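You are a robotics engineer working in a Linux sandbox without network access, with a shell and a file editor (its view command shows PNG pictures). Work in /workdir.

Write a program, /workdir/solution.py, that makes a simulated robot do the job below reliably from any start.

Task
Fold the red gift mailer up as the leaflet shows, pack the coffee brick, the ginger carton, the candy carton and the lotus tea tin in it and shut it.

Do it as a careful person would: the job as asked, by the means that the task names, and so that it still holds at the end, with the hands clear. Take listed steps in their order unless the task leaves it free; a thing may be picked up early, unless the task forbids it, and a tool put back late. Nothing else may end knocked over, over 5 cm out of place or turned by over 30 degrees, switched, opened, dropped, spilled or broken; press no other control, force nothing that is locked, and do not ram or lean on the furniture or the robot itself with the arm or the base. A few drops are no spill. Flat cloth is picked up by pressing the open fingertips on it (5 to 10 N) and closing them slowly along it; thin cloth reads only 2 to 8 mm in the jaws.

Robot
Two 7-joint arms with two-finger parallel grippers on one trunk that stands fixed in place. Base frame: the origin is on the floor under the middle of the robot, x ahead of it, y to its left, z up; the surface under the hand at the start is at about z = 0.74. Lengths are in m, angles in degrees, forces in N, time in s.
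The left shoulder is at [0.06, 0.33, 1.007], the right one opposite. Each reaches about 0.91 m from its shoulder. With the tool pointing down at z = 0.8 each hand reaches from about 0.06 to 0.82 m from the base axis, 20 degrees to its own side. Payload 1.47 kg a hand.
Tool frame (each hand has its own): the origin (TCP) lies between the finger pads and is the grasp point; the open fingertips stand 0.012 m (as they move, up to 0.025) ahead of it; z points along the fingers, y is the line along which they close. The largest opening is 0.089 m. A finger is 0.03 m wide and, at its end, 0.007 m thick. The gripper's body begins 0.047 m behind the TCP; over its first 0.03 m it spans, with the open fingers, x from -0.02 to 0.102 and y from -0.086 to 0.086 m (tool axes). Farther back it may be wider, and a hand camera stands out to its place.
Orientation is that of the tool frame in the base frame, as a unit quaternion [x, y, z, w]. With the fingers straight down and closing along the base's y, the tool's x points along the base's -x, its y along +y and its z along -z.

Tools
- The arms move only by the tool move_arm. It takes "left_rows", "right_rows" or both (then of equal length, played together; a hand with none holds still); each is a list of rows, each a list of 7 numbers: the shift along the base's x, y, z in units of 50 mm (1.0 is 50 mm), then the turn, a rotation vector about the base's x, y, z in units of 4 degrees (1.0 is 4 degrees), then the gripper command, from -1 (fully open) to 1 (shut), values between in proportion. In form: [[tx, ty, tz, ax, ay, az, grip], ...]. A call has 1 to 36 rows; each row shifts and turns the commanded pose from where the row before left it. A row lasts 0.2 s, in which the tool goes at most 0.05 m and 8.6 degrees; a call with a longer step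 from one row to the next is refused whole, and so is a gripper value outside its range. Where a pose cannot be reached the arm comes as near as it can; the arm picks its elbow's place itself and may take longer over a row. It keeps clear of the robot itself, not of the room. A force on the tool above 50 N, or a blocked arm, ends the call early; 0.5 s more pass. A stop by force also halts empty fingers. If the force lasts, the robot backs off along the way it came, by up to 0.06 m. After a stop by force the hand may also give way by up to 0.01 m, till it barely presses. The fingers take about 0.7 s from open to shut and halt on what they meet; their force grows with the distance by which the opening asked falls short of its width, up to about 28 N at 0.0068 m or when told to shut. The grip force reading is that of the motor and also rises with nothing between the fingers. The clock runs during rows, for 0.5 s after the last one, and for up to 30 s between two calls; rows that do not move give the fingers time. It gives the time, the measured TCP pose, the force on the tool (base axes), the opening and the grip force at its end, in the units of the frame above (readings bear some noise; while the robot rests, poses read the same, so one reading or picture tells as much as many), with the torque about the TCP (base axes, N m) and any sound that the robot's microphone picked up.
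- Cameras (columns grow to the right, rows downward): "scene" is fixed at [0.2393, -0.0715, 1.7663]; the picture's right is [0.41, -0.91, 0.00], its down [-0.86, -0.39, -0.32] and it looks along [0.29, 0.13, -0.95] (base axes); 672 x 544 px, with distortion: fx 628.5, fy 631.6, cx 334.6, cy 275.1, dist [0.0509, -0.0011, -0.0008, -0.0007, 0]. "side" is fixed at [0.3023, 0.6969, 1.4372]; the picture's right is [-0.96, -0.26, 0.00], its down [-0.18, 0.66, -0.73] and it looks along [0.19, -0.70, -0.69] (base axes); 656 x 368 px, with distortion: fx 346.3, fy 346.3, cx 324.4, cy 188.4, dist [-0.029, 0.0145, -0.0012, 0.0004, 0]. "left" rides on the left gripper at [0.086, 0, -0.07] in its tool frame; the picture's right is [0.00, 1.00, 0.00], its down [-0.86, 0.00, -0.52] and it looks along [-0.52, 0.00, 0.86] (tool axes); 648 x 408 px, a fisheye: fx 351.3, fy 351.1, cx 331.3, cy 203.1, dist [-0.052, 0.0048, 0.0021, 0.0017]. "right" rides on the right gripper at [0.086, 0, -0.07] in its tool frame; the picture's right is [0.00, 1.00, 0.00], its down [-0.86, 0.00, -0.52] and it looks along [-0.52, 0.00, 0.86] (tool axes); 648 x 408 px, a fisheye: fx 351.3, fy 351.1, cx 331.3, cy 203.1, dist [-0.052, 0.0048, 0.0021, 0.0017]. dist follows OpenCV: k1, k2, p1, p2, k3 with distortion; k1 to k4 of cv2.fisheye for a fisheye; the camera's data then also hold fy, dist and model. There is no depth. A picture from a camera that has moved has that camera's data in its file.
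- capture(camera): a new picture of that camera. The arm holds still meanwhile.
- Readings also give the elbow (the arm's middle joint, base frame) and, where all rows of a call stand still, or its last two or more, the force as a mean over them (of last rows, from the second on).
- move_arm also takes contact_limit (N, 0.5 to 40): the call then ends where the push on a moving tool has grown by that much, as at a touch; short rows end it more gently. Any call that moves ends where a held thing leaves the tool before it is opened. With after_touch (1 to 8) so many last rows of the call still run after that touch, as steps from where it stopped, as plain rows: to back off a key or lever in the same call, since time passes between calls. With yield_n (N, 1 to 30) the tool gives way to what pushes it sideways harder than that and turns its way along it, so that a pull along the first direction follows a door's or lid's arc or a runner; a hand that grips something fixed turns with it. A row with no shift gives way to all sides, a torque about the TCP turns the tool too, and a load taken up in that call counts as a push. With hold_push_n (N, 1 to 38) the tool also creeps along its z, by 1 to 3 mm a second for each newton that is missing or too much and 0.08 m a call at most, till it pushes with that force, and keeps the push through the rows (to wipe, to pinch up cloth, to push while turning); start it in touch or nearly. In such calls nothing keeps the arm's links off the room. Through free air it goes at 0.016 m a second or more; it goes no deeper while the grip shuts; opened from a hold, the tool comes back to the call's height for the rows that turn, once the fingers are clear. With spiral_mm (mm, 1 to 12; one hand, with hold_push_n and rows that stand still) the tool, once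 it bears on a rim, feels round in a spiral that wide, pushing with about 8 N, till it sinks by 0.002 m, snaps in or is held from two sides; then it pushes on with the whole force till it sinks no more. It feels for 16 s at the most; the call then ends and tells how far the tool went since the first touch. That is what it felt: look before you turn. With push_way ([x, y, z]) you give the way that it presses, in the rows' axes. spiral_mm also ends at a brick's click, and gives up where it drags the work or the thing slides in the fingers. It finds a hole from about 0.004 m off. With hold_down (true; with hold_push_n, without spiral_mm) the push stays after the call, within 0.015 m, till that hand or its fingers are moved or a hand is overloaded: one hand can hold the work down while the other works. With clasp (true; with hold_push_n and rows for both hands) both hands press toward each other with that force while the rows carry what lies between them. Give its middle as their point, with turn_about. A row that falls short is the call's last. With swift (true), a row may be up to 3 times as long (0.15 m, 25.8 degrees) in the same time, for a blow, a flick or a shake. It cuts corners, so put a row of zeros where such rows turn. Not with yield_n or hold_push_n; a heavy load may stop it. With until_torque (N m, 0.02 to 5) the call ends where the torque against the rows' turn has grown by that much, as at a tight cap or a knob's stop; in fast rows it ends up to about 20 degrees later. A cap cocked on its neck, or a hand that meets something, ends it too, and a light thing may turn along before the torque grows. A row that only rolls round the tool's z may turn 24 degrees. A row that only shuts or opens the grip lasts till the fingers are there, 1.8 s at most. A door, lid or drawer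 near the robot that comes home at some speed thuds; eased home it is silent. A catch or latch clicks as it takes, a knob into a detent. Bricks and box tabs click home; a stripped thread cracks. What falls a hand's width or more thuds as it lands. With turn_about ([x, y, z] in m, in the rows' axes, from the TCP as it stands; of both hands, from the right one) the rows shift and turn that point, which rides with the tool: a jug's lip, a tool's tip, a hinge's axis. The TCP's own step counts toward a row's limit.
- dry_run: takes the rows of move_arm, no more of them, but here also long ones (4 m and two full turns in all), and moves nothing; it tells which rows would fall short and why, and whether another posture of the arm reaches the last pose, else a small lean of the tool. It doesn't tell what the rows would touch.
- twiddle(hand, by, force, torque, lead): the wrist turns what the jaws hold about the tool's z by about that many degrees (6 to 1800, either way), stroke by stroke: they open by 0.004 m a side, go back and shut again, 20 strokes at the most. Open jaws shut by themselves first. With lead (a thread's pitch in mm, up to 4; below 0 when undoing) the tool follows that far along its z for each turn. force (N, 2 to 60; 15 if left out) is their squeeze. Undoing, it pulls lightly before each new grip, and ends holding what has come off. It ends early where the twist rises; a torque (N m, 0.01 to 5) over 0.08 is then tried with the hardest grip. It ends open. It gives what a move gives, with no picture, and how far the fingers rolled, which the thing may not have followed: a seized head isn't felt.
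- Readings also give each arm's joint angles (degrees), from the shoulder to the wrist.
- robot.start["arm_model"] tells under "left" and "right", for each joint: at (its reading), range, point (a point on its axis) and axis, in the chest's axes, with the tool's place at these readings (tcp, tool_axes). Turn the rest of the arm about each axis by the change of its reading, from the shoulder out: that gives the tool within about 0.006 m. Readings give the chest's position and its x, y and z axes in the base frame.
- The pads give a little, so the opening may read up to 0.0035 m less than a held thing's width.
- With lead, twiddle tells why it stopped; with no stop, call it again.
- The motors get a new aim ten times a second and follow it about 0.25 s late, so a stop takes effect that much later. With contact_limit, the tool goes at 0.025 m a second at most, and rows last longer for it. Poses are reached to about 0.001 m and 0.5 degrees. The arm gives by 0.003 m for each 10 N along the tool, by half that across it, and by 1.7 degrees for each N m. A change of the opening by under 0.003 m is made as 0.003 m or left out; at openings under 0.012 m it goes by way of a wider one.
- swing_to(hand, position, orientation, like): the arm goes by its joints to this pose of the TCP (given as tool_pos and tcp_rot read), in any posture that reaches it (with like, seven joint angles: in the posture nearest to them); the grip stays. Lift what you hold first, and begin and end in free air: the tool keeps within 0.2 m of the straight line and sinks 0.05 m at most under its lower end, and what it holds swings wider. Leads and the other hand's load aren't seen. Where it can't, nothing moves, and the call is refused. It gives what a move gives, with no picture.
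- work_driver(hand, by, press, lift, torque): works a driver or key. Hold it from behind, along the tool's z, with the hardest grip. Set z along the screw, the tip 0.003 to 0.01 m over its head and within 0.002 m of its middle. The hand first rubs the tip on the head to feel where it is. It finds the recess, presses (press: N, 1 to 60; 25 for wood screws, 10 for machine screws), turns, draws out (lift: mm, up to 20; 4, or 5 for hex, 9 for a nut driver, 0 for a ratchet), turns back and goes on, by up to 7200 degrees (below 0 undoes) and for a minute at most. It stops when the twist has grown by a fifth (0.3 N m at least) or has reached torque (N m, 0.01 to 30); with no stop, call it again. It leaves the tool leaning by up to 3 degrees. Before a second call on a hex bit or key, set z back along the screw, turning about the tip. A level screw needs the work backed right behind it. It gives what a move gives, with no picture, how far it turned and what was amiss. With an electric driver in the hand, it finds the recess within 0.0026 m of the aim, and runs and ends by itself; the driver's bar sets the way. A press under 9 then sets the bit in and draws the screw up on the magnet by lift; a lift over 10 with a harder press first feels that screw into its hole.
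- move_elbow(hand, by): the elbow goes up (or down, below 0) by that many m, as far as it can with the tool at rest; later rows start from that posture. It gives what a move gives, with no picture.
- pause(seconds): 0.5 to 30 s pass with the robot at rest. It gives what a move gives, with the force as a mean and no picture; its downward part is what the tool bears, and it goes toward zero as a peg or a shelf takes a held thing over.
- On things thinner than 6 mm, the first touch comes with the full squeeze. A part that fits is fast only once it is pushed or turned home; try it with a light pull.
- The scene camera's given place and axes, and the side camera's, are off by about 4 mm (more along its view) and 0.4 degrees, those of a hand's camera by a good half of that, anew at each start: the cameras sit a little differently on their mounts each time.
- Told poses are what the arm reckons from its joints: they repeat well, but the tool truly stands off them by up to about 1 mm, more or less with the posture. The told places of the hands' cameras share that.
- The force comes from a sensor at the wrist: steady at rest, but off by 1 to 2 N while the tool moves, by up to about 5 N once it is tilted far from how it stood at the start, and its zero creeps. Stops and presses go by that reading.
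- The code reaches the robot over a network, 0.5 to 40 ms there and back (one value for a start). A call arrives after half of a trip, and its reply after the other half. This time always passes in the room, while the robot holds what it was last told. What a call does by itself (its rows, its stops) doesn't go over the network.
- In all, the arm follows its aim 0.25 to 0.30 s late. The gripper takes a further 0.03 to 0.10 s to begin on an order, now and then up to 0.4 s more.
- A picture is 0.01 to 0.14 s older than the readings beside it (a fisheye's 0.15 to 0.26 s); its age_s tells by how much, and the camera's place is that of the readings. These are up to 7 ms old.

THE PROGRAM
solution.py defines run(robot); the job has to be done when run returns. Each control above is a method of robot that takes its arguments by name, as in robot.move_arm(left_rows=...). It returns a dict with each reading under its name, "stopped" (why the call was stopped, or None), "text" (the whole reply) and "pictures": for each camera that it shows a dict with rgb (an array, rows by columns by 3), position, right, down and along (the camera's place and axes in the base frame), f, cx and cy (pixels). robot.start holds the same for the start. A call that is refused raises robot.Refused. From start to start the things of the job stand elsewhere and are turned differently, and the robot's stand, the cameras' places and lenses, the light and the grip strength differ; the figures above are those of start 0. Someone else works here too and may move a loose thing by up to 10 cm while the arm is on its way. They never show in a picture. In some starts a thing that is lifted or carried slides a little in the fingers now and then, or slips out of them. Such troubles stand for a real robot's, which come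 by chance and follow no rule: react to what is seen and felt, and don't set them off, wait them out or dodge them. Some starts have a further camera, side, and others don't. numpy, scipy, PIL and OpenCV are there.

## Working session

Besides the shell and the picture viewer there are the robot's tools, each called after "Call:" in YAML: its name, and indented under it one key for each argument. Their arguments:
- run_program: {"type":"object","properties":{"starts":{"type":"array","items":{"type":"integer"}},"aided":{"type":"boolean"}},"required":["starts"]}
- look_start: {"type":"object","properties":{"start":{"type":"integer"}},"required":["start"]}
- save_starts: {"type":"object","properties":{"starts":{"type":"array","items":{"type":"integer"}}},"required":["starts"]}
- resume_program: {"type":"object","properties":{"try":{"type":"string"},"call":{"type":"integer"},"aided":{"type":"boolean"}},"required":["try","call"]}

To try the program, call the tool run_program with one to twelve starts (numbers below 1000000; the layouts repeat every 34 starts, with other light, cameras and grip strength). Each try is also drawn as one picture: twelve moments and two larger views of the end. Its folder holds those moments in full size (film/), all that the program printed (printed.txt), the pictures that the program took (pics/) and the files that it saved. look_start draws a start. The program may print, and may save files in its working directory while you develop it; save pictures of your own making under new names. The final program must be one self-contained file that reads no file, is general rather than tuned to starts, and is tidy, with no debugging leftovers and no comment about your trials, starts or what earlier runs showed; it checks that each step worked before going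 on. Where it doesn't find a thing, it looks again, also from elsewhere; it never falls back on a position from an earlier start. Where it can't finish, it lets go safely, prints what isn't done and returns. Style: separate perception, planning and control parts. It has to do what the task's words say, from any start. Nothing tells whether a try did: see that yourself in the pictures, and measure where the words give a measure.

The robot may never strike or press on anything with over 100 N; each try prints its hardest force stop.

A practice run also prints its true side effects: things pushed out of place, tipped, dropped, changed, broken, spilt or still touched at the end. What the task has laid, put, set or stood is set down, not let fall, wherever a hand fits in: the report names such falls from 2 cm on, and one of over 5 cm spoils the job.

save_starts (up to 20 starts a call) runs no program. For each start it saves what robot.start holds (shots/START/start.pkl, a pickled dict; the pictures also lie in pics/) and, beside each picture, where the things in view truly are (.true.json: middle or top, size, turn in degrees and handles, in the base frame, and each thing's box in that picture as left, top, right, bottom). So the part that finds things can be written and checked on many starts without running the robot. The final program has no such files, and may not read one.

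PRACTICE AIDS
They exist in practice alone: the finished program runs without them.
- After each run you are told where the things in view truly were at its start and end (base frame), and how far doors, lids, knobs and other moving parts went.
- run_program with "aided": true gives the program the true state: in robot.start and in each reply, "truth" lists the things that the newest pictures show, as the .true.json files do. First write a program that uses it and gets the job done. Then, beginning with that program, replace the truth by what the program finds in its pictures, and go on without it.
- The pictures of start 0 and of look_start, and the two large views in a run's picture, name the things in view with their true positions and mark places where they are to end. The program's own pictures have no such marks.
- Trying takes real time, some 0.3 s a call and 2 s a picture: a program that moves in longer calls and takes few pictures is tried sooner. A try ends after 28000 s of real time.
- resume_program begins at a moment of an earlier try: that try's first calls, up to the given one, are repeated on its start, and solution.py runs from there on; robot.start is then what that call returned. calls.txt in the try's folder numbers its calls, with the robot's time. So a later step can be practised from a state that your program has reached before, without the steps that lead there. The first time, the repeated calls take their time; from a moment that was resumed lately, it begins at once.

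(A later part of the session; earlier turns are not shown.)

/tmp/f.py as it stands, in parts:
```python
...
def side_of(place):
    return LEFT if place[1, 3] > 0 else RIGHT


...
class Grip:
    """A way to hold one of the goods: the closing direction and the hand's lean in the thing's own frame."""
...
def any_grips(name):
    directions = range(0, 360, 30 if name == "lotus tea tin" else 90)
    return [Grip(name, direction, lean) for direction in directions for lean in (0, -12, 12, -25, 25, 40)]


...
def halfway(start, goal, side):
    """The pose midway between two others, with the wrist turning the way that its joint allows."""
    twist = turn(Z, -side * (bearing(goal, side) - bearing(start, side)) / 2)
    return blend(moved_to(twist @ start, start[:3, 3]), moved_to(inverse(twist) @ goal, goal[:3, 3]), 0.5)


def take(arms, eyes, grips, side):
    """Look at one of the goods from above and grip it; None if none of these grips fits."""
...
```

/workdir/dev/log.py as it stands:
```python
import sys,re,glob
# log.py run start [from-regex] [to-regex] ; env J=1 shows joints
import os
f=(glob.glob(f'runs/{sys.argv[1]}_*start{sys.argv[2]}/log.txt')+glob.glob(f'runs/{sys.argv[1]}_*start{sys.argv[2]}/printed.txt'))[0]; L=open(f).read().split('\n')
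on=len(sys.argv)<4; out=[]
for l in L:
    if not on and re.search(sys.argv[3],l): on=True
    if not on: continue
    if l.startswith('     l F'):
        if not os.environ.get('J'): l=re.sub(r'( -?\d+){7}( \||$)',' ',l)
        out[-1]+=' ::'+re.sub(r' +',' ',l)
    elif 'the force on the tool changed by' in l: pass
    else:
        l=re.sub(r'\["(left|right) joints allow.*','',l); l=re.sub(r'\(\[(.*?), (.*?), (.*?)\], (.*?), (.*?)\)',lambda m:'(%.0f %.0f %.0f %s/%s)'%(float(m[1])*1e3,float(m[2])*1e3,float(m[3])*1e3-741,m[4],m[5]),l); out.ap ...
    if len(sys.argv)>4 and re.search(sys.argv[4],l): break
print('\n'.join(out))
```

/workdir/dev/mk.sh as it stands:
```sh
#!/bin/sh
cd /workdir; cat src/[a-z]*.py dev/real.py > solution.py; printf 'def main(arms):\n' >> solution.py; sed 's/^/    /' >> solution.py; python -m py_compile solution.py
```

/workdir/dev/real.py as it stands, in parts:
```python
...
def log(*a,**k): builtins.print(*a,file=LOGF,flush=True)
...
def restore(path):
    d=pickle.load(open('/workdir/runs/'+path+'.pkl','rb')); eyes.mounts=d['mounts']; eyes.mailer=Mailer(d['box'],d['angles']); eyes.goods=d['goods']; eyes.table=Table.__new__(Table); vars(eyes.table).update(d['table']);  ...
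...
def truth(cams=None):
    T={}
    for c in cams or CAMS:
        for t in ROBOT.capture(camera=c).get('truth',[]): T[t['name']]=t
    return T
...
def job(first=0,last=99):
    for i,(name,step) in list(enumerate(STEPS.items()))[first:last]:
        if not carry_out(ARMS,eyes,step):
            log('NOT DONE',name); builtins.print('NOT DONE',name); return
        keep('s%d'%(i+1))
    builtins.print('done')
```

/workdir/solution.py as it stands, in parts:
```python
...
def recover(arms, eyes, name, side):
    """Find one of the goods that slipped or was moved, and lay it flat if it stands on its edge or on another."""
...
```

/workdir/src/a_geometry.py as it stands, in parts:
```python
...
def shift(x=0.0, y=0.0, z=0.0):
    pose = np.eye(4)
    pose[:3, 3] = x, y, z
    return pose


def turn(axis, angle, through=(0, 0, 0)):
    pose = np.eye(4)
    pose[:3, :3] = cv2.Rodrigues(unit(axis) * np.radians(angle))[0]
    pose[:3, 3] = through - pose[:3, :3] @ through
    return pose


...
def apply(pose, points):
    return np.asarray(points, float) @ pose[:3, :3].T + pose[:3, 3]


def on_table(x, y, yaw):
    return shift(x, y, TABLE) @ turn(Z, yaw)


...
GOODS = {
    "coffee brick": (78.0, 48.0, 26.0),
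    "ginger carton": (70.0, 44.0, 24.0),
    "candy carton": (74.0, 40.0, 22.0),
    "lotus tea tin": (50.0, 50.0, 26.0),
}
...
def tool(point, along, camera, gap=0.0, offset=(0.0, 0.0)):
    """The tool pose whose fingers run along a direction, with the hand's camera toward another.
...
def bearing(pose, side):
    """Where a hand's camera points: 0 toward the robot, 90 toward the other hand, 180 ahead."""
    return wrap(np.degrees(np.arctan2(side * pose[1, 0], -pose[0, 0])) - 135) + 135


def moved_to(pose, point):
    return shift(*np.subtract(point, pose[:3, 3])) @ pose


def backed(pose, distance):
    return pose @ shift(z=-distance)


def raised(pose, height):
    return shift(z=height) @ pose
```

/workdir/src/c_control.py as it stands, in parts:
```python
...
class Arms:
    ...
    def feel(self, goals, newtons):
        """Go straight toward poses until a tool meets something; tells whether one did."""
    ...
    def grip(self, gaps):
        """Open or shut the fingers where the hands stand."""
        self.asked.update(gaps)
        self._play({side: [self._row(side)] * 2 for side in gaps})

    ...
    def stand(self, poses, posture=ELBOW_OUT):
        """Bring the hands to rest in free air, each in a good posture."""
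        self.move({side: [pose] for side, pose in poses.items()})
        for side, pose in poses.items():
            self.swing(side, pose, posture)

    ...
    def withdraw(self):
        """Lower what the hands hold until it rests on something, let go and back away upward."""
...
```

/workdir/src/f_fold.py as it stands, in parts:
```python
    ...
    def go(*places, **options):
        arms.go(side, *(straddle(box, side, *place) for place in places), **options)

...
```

Call:
resume_program:
  try: "065_start54"
  call: 479
  aided: true

```text
start 54: the program ran to its end; ended at 552 s after 16 calls; force stops 0; side effects: tet tea is still touched; picture: runs/069_start54/film.png
truly, at the start (base frame, m): red gift mailer middle [0.536, 0.018, 0.741], turned -114.0 degrees; coffee brick middle [0.492, 0.373, 0.753], turned -122.0 degrees; red gift mailer inside top [0.54, 0.016, 0.743], turned -114.0 degrees; ginger carton middle [0.718, 0.335, 0.752], turned 178.0 degrees; candy carton middle [0.541, -0.317, 0.751], turned -49.0 degrees; lotus tea tin middle [0.709, -0.232, 0.753], turned 146.0 degrees; red gift mailer right wall top middle [0.469, -0.134, 0.741], turned to 0.0 degrees (shut 90.0, open 0.0); red gift mailer right outer wall middle [0.482, -0.104, 0.741], turned to -0.0 degrees (shut 90.0, open 0.0); red gift mailer right inner wall middle [0.456, -0.163, 0.741], turned to 0.0 degrees (shut 90.0, open 0.0); red gift mailer left front ear middle [0.507, 0.17, 0.741], turned to -0.0 degrees (shut 90.0, open 0.0); red gift mailer right front ear middle [0.404, -0.062, 0.741], turned to -0.0 degrees (shut 90.0, open 0.0); red gift mailer front wall middle [0.454, 0.054, 0.741], turned to 0.0 degrees (shut 90.0, open 0.0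); red gift mailer right back ear middle [0.566, -0.134, 0.741], turned to 0.0 degrees (shut 90.0, open 0.0); red gift mailer left outer wall middle [0.59, 0.139, 0.741], turned to -0.0 degrees (shut 90.0, open 0.0); red gift mailer left wall top middle [0.604, 0.169, 0.741], turned to 0.0 degrees (shut 90.0, open 0.0); red gift mailer left inner wall middle [0.617, 0.199, 0.741], turned to 0.0 degrees (shut 90.0, open 0.0)
truly, at the end (base frame, m): red gift mailer middle [0.534, -0.001, 0.741], turned -90.0 degrees; coffee brick middle [0.49, 0.42, 0.753], turned -90.0 degrees; red gift mailer inside top [0.538, -0.001, 0.743], turned -90.0 degrees; ginger carton middle [0.718, 0.335, 0.752], turned 178.0 degrees; candy carton middle [0.575, -0.314, 0.751], turned -90.0 degrees; lotus tea tin middle [0.692, -0.306, 0.795], turned 29.0 degrees; red gift mailer right lid wing middle [0.606, -0.115, 0.859], turned to 0.5 degrees (shut 90.0, open 0.0); red gift mailer left lid wing middle [0.608, 0.112, 0.859], turned to 0.1 degrees (shut 90.0, open 0.0); red gift mailer left wall top middle [0.534, 0.099, 0.801], turned to 89.6 degrees (shut 90.0, open 0.0); red gift mailer left outer wall middle [0.534, 0.103, 0.771], turned to 89.5 degrees (shut 90.0, open 0.0); red gift mailer right wall top middle [0.533, -0.101, 0.801], turned to 88.8 degrees (shut 90.0, open 0.0); red gift mailer right outer wall middle [0.533, -0.105, 0.771], turned to 89.5 degrees (shut 90.0, open 0.0); red gift mailer left inner wall middle [0.534, 0.095, 0.772], turned to 89.7 degrees (shut 90.0, open 0.0); red gift mailer right inner wall middle [0.533, -0.097, 0.772], turned to 90.5 degrees (shut 90.0, open 0.0); red gift mailer tuck flap middle [0.624, -0.002, 0.941], turned to -0.0 degrees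 (shut 90.0, open 0.0); red gift mailer lid middle [0.607, -0.001, 0.858], turned to -10.9 degrees (shut 90.0, open 0.0)
truly, parts that move: red gift mailer right wall top turns from 90 (shut) to 0 (open) degrees: 0 at the start, 0 to 98 on the way, 88.8 at the end; red gift mailer right outer wall turns from 90 (shut) to 0 (open) degrees: -0 at the start, -0 to 90.5 on the way, 89.5 at the end; red gift mailer right inner wall turns from 90 (shut) to 0 (open) degrees: 0 at the start, 0 to 105.8 on the way, 90.5 at the end; red gift mailer left front ear turns from 90 (shut) to 0 (open) degrees: -0 at the start, -6.7 to 158.5 on the way, 89.5 at the end; red gift mailer right front ear turns from 90 (shut) to 0 (open) degrees: -0 at the start, -32.9 to 157.3 on the way, 89.5 at the end; red gift mailer front wall turns from 90 (shut) to 0 (open) degrees: 0 at the start, 0 to 139.4 on the way, 88 at the end; red gift mailer right back ear turns from 90 (shut) to 0 (open) degrees: 0 at the start, -5.7 to 150.8 on the way, 89.5 at the end; red gift mailer left outer wall turns from 90 (shut) to 0 (open) degrees: -0 at the start, -0 to 90.5 on the way, 89.5 at the end
TROUBLE the right hand fell short of a pose by 9 mm and 20 degrees
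```

```bash
cd /workdir; python dev/log.py 069 54 | cut -c1-230
```

```text
start cof [0.49, 0.42, 0.753] -90.0/0 | gin [0.718, 0.335, 0.752] 178.0/0 | can [0.575, -0.314, 0.751] -90.0/0 | lot [0.693, -0.305, 0.753] 27.0/0
 see lotus tea tin [ 694.7 -306.7 0. ] err [ 1.7 -1.7 0. ] n 31 0.89 like 0.54
[gripped lotus tea tin] t 547.9 (534 -1 0 -90.0/0) B=89 Ro=90 Rt=89 Ri=90 Lo=90 Lt=90 Li=90 :: l F[ 0.1 -0.1 -0.1] w0.0 r F[-0.2 -0.3 -0.2] w49.6 
 >> 550.8 right hand out of reach, approached as far as the arm can: row 11 (row 11: the arm is stretched; short by 0.004 m and 7.0 degrees)
 miss right 550.8 [-5. 4.5 4.4] F 0.9 ['right hand out of reach, approached as far as the arm can: row 11 (row 11: the arm is stretched; short by 0.004 m and 7.0 degrees)', "right joints allow a turn 
 >> 551.6 right hand out of reach, approached as far as the arm can: row 1 (row 1: the arm is stretched; short by 0.003 m and 6.0 degrees)
 miss right 551.6 [-5.3 5.5 4.6] F 1.1 ['right hand out of reach, approached as far as the arm can: row 1 (row 1: the arm is stretched; short by 0.003 m and 6.0 degrees)', "right joints allow a turn a
TROUBLE the right hand fell short of a pose by 9 mm and 20 degrees
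[trouble] t 551.6 (534 -1 0 -90.0/0) L=-11 Ro=90 Rt=89 Ri=90 Lo=90 Lt=90 Li=90 :: l F[ 0.1 -0.1 -0.2] w0.0 r F[ 0.1 0.5 -1. ] w49.6 
```

```bash
cd /workdir; sh dev/mk.sh <<'EOF'
restore('065_start54/s4')
def state(tag):
    T=truth(['side','scene','left','right']); log(tag,' | '.join('%s %s %s/%s'%(n[:3],T[n]['centre'],T[n]['yaw'],T[n]['tilt']) for n in GOODS if n in T))
def ready(side):
    gate = eyes.mailer.box @ tool((side * 300, -60, 160), -Z, side * -0.5 * X - Y)
    arms.go(side, halfway(arms.aim[side], gate, side)); arms.stand({side: gate})
def edge(name,dirs,xy,brg):
    side=side_of(eyes.goods[name]); ready(side)
    g=take(arms,eyes,[Grip(name,d,-25) for d in dirs],side)
    if g is None: log('no grip',name); return
    p=raised(arms.aim[side],42); c0=apply(eyes.goods[name],(0,0,GOODS[name][2]/2+42)); c=np.array([*xy,c0[2]])
    q=shift(*(c-c0))@turn(Z,-side*(brg-bearing(p,side)),c0)@p
    ax=q[:3,1]*np.sign((turn(q[:3,1],10,c)@q)[2,0]-q[2,0])
    arms.go(side,p,halfway(p,q,side),q,*[turn(ax,a,c)@q for a in (20,40,60,78)],settle=1)
    arms.feel({side:raised(arms.aim[side],-45)},2); arms.grip({side:g.opening}); arms.go(side,backed(arms.aim[side],60),pace=15); arms.go(side,raised(arms.aim[side],120))
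    eyes.goods[name]=on_table(xy[0]+30,xy[1]-20,0)
    state('staged '+name); ready(side)
    recover(arms,eyes,name,side); state('recovered '+name); ready(side)
def stack(name,other):
    side=side_of(eyes.goods[name]); ready(side)
    g=take(arms,eyes,any_grips(name),side)
    p=raised(arms.aim[side],42); q=moved_to(p,(*(eyes.goods[other][:2,3]+(8,10)),p[2,3]))
    arms.go(side,p,q,settle=1); arms.grip({side:g.opening}); arms.go(side,raised(q,90))
    eyes.goods[name]=on_table(*q[:2,3],0); state('stacked '+name)
    recover(arms,eyes,name,side); state('recovered '+name); ready(side)
state('start')
for f,a in ((edge,('lotus tea tin',range(0,360,30),(470,-430),110)),(edge,('candy carton',(0,180),(590,-330),120)),(stack,('ginger carton','coffee brick')),(stack,('coffee brick','ginger carton'))):
    try: f(*a)
    except Trouble as e: log('TROUBLE',e); arms.withdraw()
job(4,8)
EOF
```

```text
(no output)
```

Call:
resume_program:
  try: "065_start54"
  call: 479
  aided: true

```text
start 54: the program ran to its end; ended at 922 s after 318 calls; force stops 0; side effects: none; picture: runs/070_start54/film.png
truly, at the start (base frame, m): red gift mailer middle [0.536, 0.018, 0.741], turned -114.0 degrees; coffee brick middle [0.492, 0.373, 0.753], turned -122.0 degrees; red gift mailer inside top [0.54, 0.016, 0.743], turned -114.0 degrees; ginger carton middle [0.718, 0.335, 0.752], turned 178.0 degrees; candy carton middle [0.541, -0.317, 0.751], turned -49.0 degrees; lotus tea tin middle [0.709, -0.232, 0.753], turned 146.0 degrees; red gift mailer right wall top middle [0.469, -0.134, 0.741], turned to 0.0 degrees (shut 90.0, open 0.0); red gift mailer right outer wall middle [0.482, -0.104, 0.741], turned to -0.0 degrees (shut 90.0, open 0.0);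 red gift mailer right inner wall middle [0.456, -0.163, 0.741], turned to 0.0 degrees (shut 90.0, open 0.0); red gift mailer left front ear middle [0.507, 0.17, 0.741], turned to -0.0 degrees (shut 90.0, open 0.0); red gift mailer right front ear middle [0.404, -0.062, 0.741], turned to -0.0 degrees (shut 90.0, open 0.0); red gift mailer front wall middle [0.454, 0.054, 0.741], turned to 0.0 degrees (shut 90.0, open 0.0); red gift mailer right back ear middle [0.566, -0.134, 0.741], turned to 0.0 degrees (shut 90.0, open 0.0); red gift mailer left outer wall middle [0.59, 0.139, 0.741], turned to -0.0 degrees (shut 90.0, open 0.0); red gift mailer left wall top middle [0.604, 0.169, 0.741], turned to 0.0 degrees (shut 90.0, open 0.0); red gift mailer left inner wall middle [0.617, 0.199, 0.741], turned to 0.0 degrees (shut 90.0, open 0.0)
truly, at the end (base frame, m): red gift mailer middle [0.531, 0.0, 0.741], turned -90.0 degrees; coffee brick middle [0.496, 0.033, 0.756], turned -90.0 degrees; red gift mailer inside top [0.535, 0.0, 0.743], turned -90.0 degrees; ginger carton middle [0.528, 0.042, 0.778], turned -180.0 degrees; candy carton middle [0.516, -0.048, 0.754], turned 90.0 degrees; lotus tea tin middle [0.569, 0.051, 0.77], turned -89.0 degrees; red gift mailer left lid wing middle [0.604, 0.114, 0.859], turned to 0.1 degrees (shut 90.0, open 0.0); red gift mailer right lid wing middle [0.604, -0.113, 0.86], turned to 0.5 degrees (shut 90.0, open 0.0); red gift mailer left wall top middle [0.531, 0.1, 0.801], turned to 89.6 degrees (shut 90.0, open 0.0); red gift mailer right wall top middle [0.531, -0.1, 0.801], turned to 88.8 degrees (shut 90.0, open 0.0); red gift mailer left outer wall middle [0.531, 0.104, 0.771], turned to 89.5 degrees (shut 90.0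, open 0.0); red gift mailer right outer wall middle [0.531, -0.103, 0.771], turned to 89.5 degrees (shut 90.0, open 0.0); red gift mailer left inner wall middle [0.531, 0.097, 0.772], turned to 89.7 degrees (shut 90.0, open 0.0); red gift mailer right inner wall middle [0.531, -0.096, 0.772], turned to 90.5 degrees (shut 90.0, open 0.0); red gift mailer tuck flap middle [0.621, 0.0, 0.941], turned to -0.0 degrees (shut 90.0, open 0.0); red gift mailer lid middle [0.604, 0.0, 0.858], turned to -10.8 degrees (shut 90.0, open 0.0)
truly, parts that move: red gift mailer right wall top turns from 90 (shut) to 0 (open) degrees: 0 at the start, 0 to 88.8 on the way, 88.8 at the end; red gift mailer right outer wall turns from 90 (shut) to 0 (open) degrees: -0 at the start, -0 to 89.5 on the way, 89.5 at the end; red gift mailer right inner wall turns from 90 (shut) to 0 (open) degrees: 0 at the start, 0 to 90.5 on the way, 90.5 at the end; red gift mailer left front ear turns from 90 (shut) to 0 (open) degrees: -0 at the start, -0 to 89.5 on the way, 89.5 at the end; red gift mailer right front ear turns from 90 (shut) to 0 (open) degrees: -0 at the start, -0 to 89.5 on the way, 89.5 at the end; red gift mailer front wall turns from 90 (shut) to 0 (open) degrees: 0 at the start, 0 to 89.4 on the way, 89.4 at the end; red gift mailer right back ear turns from 90 (shut) to 0 (open) degrees: 0 at the start, 0 to 89.5 on the way, 89.5 at the end; red gift mailer left outer wall turns from 90 (shut) to 0 (open) degrees: -0 at the start, -0 to 89.5 on the way, 89.5 at the end
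done
```

```bash
cd /workdir; python dev/log.py 070 54 | cut -c1-200 | sed "s/'size.*'yaw/yaw/; s/'foot_top.*//; s/Ro=.*:: / /"
```

```text
start cof [0.49, 0.42, 0.753] -90.0/0 | gin [0.718, 0.335, 0.752] 178.0/0 | can [0.575, -0.314, 0.751] -90.0/0 | lot [0.693, -0.305, 0.753] 27.0/0
 see lotus tea tin [ 694.4 -305.7 -0. ] err [ 1.4 -0.7 0. ] n 34 0.97 like 0.55
[gripped lotus tea tin] t 548.6 (534 -1 0 -90.0/0) B=89  l F[-0. -0.1 -0.1] w0.0 r F[-0.1 -0.3 -0.3] w49.6 
staged lotus tea tin cof [0.49, 0.42, 0.753] -90.0/0 | gin [0.718, 0.335, 0.752] 178.0/0 | can [0.575, -0.314, 0.751] -90.0/0 | lot [0.474, -0.433, 0.765] -21.0/88
 heap lotus tea tin 343 [ 474.6 -434.1 775. ] {'name': 'lotus tea tin', 'centre': [0.474, -0.433, 0.765], yaw': -21.0, 'tilt': 88, 
 heap lotus tea tin 295 [ 474.5 -433.1 775. ] {'name': 'lotus tea tin', 'centre': [0.474, -0.433, 0.765], yaw': -21.0, 'tilt': 88, 
[probed lotus tea tin] t 576.5 (534 -1 0 -90.0/0) F=89 L=-11  l F[-0. -0. -0.1] w0.0 r F[ 0. -0.1 -0.5] w25.9 
set down at [-0.5 0. 0.9] [-0.2 0. -0.2]
 heap lotus tea tin 476 [ 493.8 -456.8 775. ] {'name': 'lotus tea tin', 'centre': [0.493, -0.466, 0.753], yaw': -150.0, 'tilt': 0, 
 heap lotus tea tin 436 [ 493.9 -464.8 775. ] {'name': 'lotus tea tin', 'centre': [0.493, -0.466, 0.753], yaw': -150.0, 'tilt': 0, 
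[probed lotus tea tin] t 604.0 (534 -1 0 -90.0/0) F=89 B=89 L=-11  l F[ 0.1 -0.2 -0.1] w0.0 r F[ 0.2 -0. -0.6] w0.0 
 see lotus tea tin [ 494.9 -468.4 0. ] err [ 1.9 -2.4 0. ] n 27 0.61 like 0.89
recovered lotus tea tin cof [0.49, 0.42, 0.753] -90.0/0 | gin [0.718, 0.335, 0.752] 178.0/0 | can [0.575, -0.314, 0.751] -90.0/0 | lot [0.493, -0.466, 0.753] -150.0/0
 see candy carton [ 576.8 -315.2 -90.1] err [ 1.8 -1.2 -0.1] n 44 0.96 like 0.91
[gripped candy carton] t 621.8 (534 -1 0 -90.0/0) L=-11  l F[ 0. -0.3 -0.1] w0.0 r F[-0.1 -0.1 0.5] w73.3 
staged candy carton cof [0.49, 0.42, 0.753] -90.0/0 | gin [0.718, 0.335, 0.752] 178.0/0 | can [0.588, -0.333, 0.76] 150.0/90 | lot [0.493, -0.466, 0.753] -150.0/0
 heap candy carton 531 [ 590.4 -332.4 775. ] {'name': 'candy carton', 'centre': [0.588, -0.333, 0.76], yaw': 150.0, 'tilt': 90, 
 heap candy carton 463 [ 588. -335. 775.] {'name': 'candy carton', 'centre': [0.588, -0.333, 0.76], yaw': 150.0, 'tilt': 90, 
[probed candy carton] t 650.5 (534 -1 0 -90.0/0) L=-11  l F[ 0.1 -0.3 0.1] w0.0 r F[-0.1 -0.1 -0.4] w21.6 
set down at [ 0.3 0.4 -0.8] [ 0.3 0. -0.3]
 heap candy carton 713 [ 622. -327.2 775. ] {'name': 'candy carton', 'centre': [0.624, -0.333, 0.751], yaw': 90.0, 'tilt': 0, 
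 heap candy carton 673 [ 624.3 -332.5 775. ] {'name': 'candy carton', 'centre': [0.624, -0.333, 0.751], yaw': 90.0, 'tilt': 0, 
[probed candy carton] t 675.9 (534 -1 0 -90.0/0) L=-11  l F[ 0. -0.1 0.1] w0.0 r F[ 0. -0.1 -0.6] w0.0 
 see candy carton [ 625.9 -333.5 -89.7] err [ 1.9 -0.5 0.3] n 29 0.63 like 1.00
recovered candy carton cof [0.49, 0.42, 0.753] -90.0/0 | gin [0.718, 0.335, 0.752] 178.0/0 | can [0.624, -0.333, 0.751] 90.0/0 | lot [0.493, -0.466, 0.753] -150.0/0
 see ginger carton [721.5 336.9 -0.5] err [3.5 1.9 1.5] n 29 0.72 like 1.00
[gripped ginger carton] t 693.5 (534 -1 0 -90.0/0)  l F[0.1 0.1 0.6] w43.5 r F[ 0.1 -0.2 -0.6] w88.8 
stacked ginger carton cof [0.49, 0.42, 0.753] -90.0/0 | gin [0.496, 0.428, 0.778] -178.0/0 | can [0.624, -0.333, 0.751] 90.0/0 | lot [0.493, -0.466, 0.753] -150.0/0
 heap ginger carton 567 [510.3 431.1 775. ] {'name': 'ginger carton', 'centre': [0.496, 0.428, 0.778], yaw': -178.0, 'tilt': 0, 
 heap ginger carton 549 [507.6 432.1 775. ] {'name': 'ginger carton', 'centre': [0.496, 0.428, 0.778], yaw': -178.0, 'tilt': 0, 
 see ginger carton [510.4 424.5 2.7] err [14.4 -3.5 0.7] n 12 1.00 like 0.92
recovered ginger carton cof [0.49, 0.42, 0.753] -90.0/0 | gin [0.496, 0.428, 0.778] -178.0/0 | can [0.624, -0.333, 0.751] 90.0/0 | lot [0.493, -0.466, 0.753] -150.0/0
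 see coffee brick [491.8 420.7 90.2] err [1.8 0.7 0.2] n 33 0.97 like 0.28
[gripped coffee brick] t 725.3 (534 -1 0 -90.0/0) L=-11  l F[ 0.2 -0.1 0.9] w78.4 r F[ 0.2 -0.1 -0.6] w88.8 
stacked coffee brick cof [0.511, 0.43, 0.753] -82.0/0 | gin [0.52, 0.434, 0.778] -166.0/0 | can [0.624, -0.333, 0.751] 90.0/0 | lot [0.493, -0.466, 0.753] -150.0/0
 heap coffee brick 543 [394.3 362.5 775. ] {'name': 'coffee brick', 'centre': [0.511, 0.43, 0.753], yaw': -82.0, 'tilt': 0, 
 heap coffee brick 377 [495.6 401.9 775. ] {'name': 'coffee brick', 'centre': [0.511, 0.43, 0.753], yaw': -82.0, 'tilt': 0, 
 see coffee brick [511.5 429.5 -82.3] err [ 0.5 -0.5 -0.3] n 35 0.85 like 0.40
 see coffee brick [511.5 429.9 -82.1] err [ 0.5 -0.1 -0.1] n 59 0.81 like 0.40
recovered coffee brick cof [0.511, 0.43, 0.753] -82.0/0 | gin [0.52, 0.434, 0.778] -166.0/0 | can [0.624, -0.333, 0.751] 90.0/0 | lot [0.493, -0.466, 0.753] -150.0/0
 see coffee brick [513. 430.9 -82.7] err [ 2. 0.9 -0.7] n 38 1.00 like 0.25
[gripped coffee brick] t 759.2 (534 -1 0 -90.0/0) L=-11  l F[-0. 0.1 2. ] w78.1 r F[ 0.3 -0.1 -0.6] w88.8 
 slide [-0.6 0.3 0.4 -1. ] 16 0.9411764705882353
 inhand coffee brick [ 0.9 -2.5 -1. ] yaw 0 tilt 0
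 see mailer [537.4 -1.2 -90.3] err [ 3.4 -0.2 -0.3] L=-10(?) n 257 0.85
set down at [-0.6 -0.4 -1.1] [ 0.4 -0.2 0.7]
[put coffee brick] t 774.7 (534 0 0 -90.0/0) F=89 B=89 L=-11 Lo=90 Lt=90 Li=90 lb=90 :: l F[ 0. -0.5 0.2] w0.0 r F[ 0.2 0. -0.6] w88.8 
 inbox cof [-34. -24. 16.] 0/0 | gin [-37. -15. 41.] -83/0
 packed coffee brick red 0.00 like 0.35
KEPT s5 778.0
 see candy carton [ 623.8 -334.3 -89.5] err [-0.2 -1.3 0.5] n 31 0.76 like 0.98
[gripped candy carton] t 788.0 (534 0 0 -90.0/0)  l F[-0.1 -0.4 0.3] w0.0 r F[ 0.3 -0.1 -0.4] w39.2 
 >> 790.2 stopped in row 8 (right hand): the held thing left the tool; the commanded pose is now the measured one
 heap candy carton 750 [ 552.9 -292.9 775. ] {'name': 'candy carton', 'centre': [0.555, -0.302, 0.751], yaw': 91.0, 'tilt': 0, 
 heap candy carton 699 [ 555.8 -301.3 775. ] {'name': 'candy carton', 'centre': [0.555, -0.302, 0.751], yaw': 91.0, 'tilt': 0, 
[probed candy carton] t 802.0 (534 0 0 -90.0/0)  l F[ 0. -0.7 0.2] w0.0 r F[ 0.3 -0. -0.6] w0.0 
 see candy carton [ 556.3 -304. -89.4] err [ 1.3 -2. -0.4] n 38 0.83 like 0.99
 see candy carton [ 555.2 -303.2 -88.4] err [ 0.2 -1.2 0.6] n 33 0.72 like 0.97
[gripped candy carton] t 818.2 (534 0 0 -90.0/0)  l F[-0. -0.6 0.2] w0.0 r F[ 0.2 -0. -0.3] w39.2 
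 slide [-0.7 -0.1 0.5 0.3] 15 0.7142857142857143
 inhand candy carton [-0.7 -0.6 -0.1] yaw 0 tilt 0
 see mailer [536.5 -0.7 -90.6] err [ 2.5 -0.7 -0.6] L=-11(?) n 368 0.85
set down at [-0.3 0.9 -0.2] [ 0.4 0.2 -0.2]
[put candy carton] t 831.9 (534 0 0 -90.0/0) F=89 B=89 L=-11  l F[ 0.1 -0.6 0.2] w0.0 r F[ 0. 0.6 -1.2] w0.0 
 inbox cof [-34. -24. 16.] 0/0 | gin [-37. -15. 41.] -83/0 | can [ 48. -15. 14.] -1/0
 packed candy carton red 0.00 like 0.98
KEPT s6 835.2
 see ginger carton [510.4 424.5 2.7] err [ -8.6 387.5 -4.3] n 0 0.00 like 0.00
 heap ginger carton 0 None {'name': 'ginger carton', 'centre': [0.519, 0.037, 0.781], yaw': -173.0, 'tilt': 0, 
 see ginger carton [549.9 11.3 -0.7] err [ 30.9 -25.7 -7.7] n 22 0.71 like 1.00
 heap ginger carton 531 [537.6 45.1 775. ] {'name': 'ginger carton', 'centre': [0.519, 0.037, 0.781], yaw': -173.0, 'tilt': 0, 
 heap ginger carton 446 [536.8 44.8 775. ] {'name': 'ginger carton', 'centre': [0.519, 0.037, 0.781], yaw': -173.0, 'tilt': 0, 
 see ginger carton [537.1 41.5 8.2] err [18.1 4.5 1.2] n 12 1.00 like 0.89
Trouble: no grip fits the ginger carton
[trouble] t 862.9 (534 0 0 -90.0/0) F=89 L=-11 Rt=89 Lo=90 Lt=90 Li=90 lf=90 :: l F[ 0.1 -0.2 0.4] w88.8 r F[ 0. 0.1 -0.8] w0.0 
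 see mailer [536.6 -0.1 -90.4] err [ 2.6 -0.1 -0.4] F=88(?) B=90(?) L=-11(?) n 454 0.86
KEPT s7 880.6
 see lotus tea tin [ 494.4 -467.5 0. ] err [ 1.4 -1.5 0. ] n 36 0.90 like 0.54
[gripped lotus tea tin] t 890.6 (534 0 0 -90.0/0) F=89 B=89 L=-11  l F[ 0.3 -0.7 0.4] w88.8 r F[ 0.1 -0.4 -0.4] w49.9 
 slide [ 0.7 -1.1 0.3 0.4] 15 0.8823529411764706
 inhand lotus tea tin [-0.7 1.8 0.2] yaw 29 tilt 0
 see mailer [536.1 -0.7 -90.5] err [ 2.1 -0.7 -0.5] L=-11(?) n 396 0.90
set down at [ -2.9 0.2 -13.4] [ 0.8 -0.4 0.3]
set down at [ -3.2 -4.7 -13.3] [ 0.5 0.1 -0.5]
set down at [ -6.1 -0.3 -13.6] [ 0.2 -0.3 -1.1]
set down at [ -1.1 0.8 -23.4] [ 0. -0.2 -0.9]
set down at [ -3.4 3.5 -17.4] [ 0. -0.2 -1.1]
set down at [ -3.6 0.4 -15.3] [ 0.1 0. -1.2]
[put lotus tea tin] t 919.0 (531 0 0 -90.0/0) F=89 B=89 L=-11  l F[ 0.1 -0.6 0.4] w88.8 r F[ 0. 0.6 -1.1] w0.0 
 inbox cof [-33. -35. 16.] 0/0 | gin [-42. -3. 38.] -90/55 | can [ 48. -15. 14.] 0/0 | lot [-51. 38. 30.] 1/68
 packed lotus tea tin red 0.12 like 0.59
KEPT s8 922.3
```

```bash
cd /workdir && ls && wc -l src/*.py && cat dev/mk.sh && cat dev/final.py
```

```text
__pycache__
dev
old
pics
runs
shots
solution.py
src
start0
view
  213 src/a_geometry.py
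  531 src/b_vision.py
  176 src/c_control.py
  266 src/d_goods.py
  125 src/e_blank.py
  411 src/f_fold.py
   90 src/f_pack.py
  142 src/g_lid.py
   43 src/h_job.py
 1997 total
#!/bin/sh
cd /workdir; cat src/[a-z]*.py dev/real.py > solution.py; printf 'def main(arms):\n' >> solution.py; sed 's/^/    /' >> solution.py; python -m py_compile solution.py
"""Builds the final solution.py: src without the development lines."""
import glob,re,ast,sys
src=''.join(open(f).read() for f in sorted(glob.glob('/workdir/src/[a-z]*.py')))
out=[l for l in src.split('\n') if not re.match(r'\s+(note|report|wall|inhand|inbox|log|keep)\(',l)]
s='\n'.join(out).replace('met = arms.feel','arms.feel')
T=ast.parse(s); import builtins
defined={n.name for n in ast.walk(T) if isinstance(n,(ast.FunctionDef,ast.ClassDef))}|{n.id for n in ast.walk(T) if isinstance(n,ast.Name) and isinstance(n.ctx,ast.Store)}|{a.arg for n in ast.walk(T) if isinstance(n,ast.arguments) for a in n.args+n.kwonlyargs+[x for x in(n.vararg,n.kwarg) if x]}|{(a.asname or a.name) for n in ast.walk(T) if isinstance(n,(ast.Import,ast.ImportFrom)) for a in n.names}|{n.name for n in ast.walk(T) if isinstance(n,ast.ExceptHandler)}
used={n.id for n in ast.walk(T) if isinstance(n,ast.Name) and isinstance(n.ctx,ast.Load)}; attrs={n.attr for n in ast.walk(T) if isinstance(n,ast.Attribute)}
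print('undefined',used-defined-set(dir(builtins)),'unused',{d for d in defined-used-attrs if d and not d.startswith('_')})
print('lines',len(out),'longest',max(map(len,out)))
open(sys.argv[1] if len(sys.argv)>1 else '/workdir/solution.py','w').write(s)
```

```bash
cd /workdir && cat src/f_pack.py
```

```text
# ======================================================================================
# Planning: packing
# ======================================================================================

# Where the goods go on the mailer's floor, in an order that leaves the fingers room.
SLOTS = {
    "coffee brick": (-34.5, -24.5),
    "candy carton": (48.5, -17.5),
    "ginger carton": (38.5, 30.5),
    "lotus tea tin": (-48.0, 29.5),
}


def slot(box, name):
    return box @ shift(*SLOTS[name], CARD)


def in_slot(box, grip, side):
    """The tool pose that holds one of the goods in its slot."""
    direction = 180 + 90 * side if grip.name == "candy carton" else 0
    return slot(box, grip.name) @ turn(Z, direction - grip.direction) @ grip.pose


def look_inside(arms, eyes, name, side):
    """Look into the mailer for one of the goods; tells whether it can stay as it lies."""
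    box, last = eyes.mailer.box, eyes.goods[name]
    stand = box @ tool((side * 100, -20, 175), leaning(side * 35), -side * X)
    arms.go(side, (halfway(arms.aim[side], stand, side), 0), stand, settle=1)
    views = eyes.look(side)
    note("put " + name, [NAME[side]]); inbox()
    eyes.goods[name] = slot(box, name)
    if eyes.sees_packed(name, views):
        return True
    if eyes.find_goods(name, views, box):
        return False
    if eyes.sees_inside(name, views):
        return True
    eyes.goods[name] = last
    arms.go(side, raised(stand, 90))
    recover(arms, eyes, name, side)
    return False


def try_packing(arms, eyes, name, side):
    """Take one of the goods round the lid and set it in its slot; tells whether it is packed."""
    def outside(pose):
        x, y, z = apply(inverse(box), pose[:3, 3])
        return moved_to(pose, apply(box, (side * max(side * x, 290), -30 if inside else min(y, 120), z)))

    box, inside = eyes.mailer.box, eyes.mailer.contains(eyes.goods[name][:3, 3])
    gate = box @ tool((side * 300, -60, 160), -Z, side * -0.5 * X - Y)
    arms.go(side, halfway(arms.aim[side], gate, side))
    arms.stand({side: gate})
    grip = take(arms, eyes, packing_grips(name), side)
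    if grip is None:
        if park(arms, eyes, name, ground_needed(TRAY, TRAY)):
            return False
        require(inside, f"no grip fits the {name}")
        return True
    start = arms.aim[side]
    gate = moved_to(in_slot(box, grip, side), apply(box, (side * 270, -50, start[2, 3] - TABLE)))
    height = carrying_height(eyes, name, start, outside(start), gate)
    way = [raised(pose, height) for pose in (start, outside(start), halfway(outside(start), gate, side), gate)]
    gate = raised(gate, max(height, OVER_GOODS))
    if carry(arms, eyes, grip, side, *way, gate):
        slide = slide_in_hand(eyes.look(side), name, arms.pose(side), inverse(grip.pose))
        inhand(grip, side)
        box = eyes.find_mailer(eyes.look(-side, scene=True), {"lid": 4}).box
        goal = shift(*-slide * unit(in_slot(box, grip, side)[:3, 0] * (1, 1, 0))) @ in_slot(box, grip, side)
        above = raised(goal, OVER_WALL - CARD)
        if carry(arms, eyes, grip, side, raised(gate, above[2, 3] - gate[2, 3]), above, raised(goal, 30)):
            set_down(arms, grip, side, goal, grip.width + 6)
            eyes.goods[name] = slot(box, name)
    if inside or distance_to(eyes.goods[name][None, :3, 3], box, (2 * SIDE_X, 2 * WALL_Y, WALL_HEIGHT)) < 50:
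        return look_inside(arms, eyes, name, side)
    recover(arms, eyes, name, side)
    return False


def pack(arms, eyes, name):
    for _ in range(6):
        side = side_of(eyes.goods[name])
        packed = try_packing(arms, eyes, name, side)
        above, watch = raised(arms.aim[side], 40), before(eyes.mailer.box, side)
        arms.go(side, above, halfway(above, watch, side), watch)
        if packed:
            return
    raise Trouble(f"the {name} could not be packed")
```

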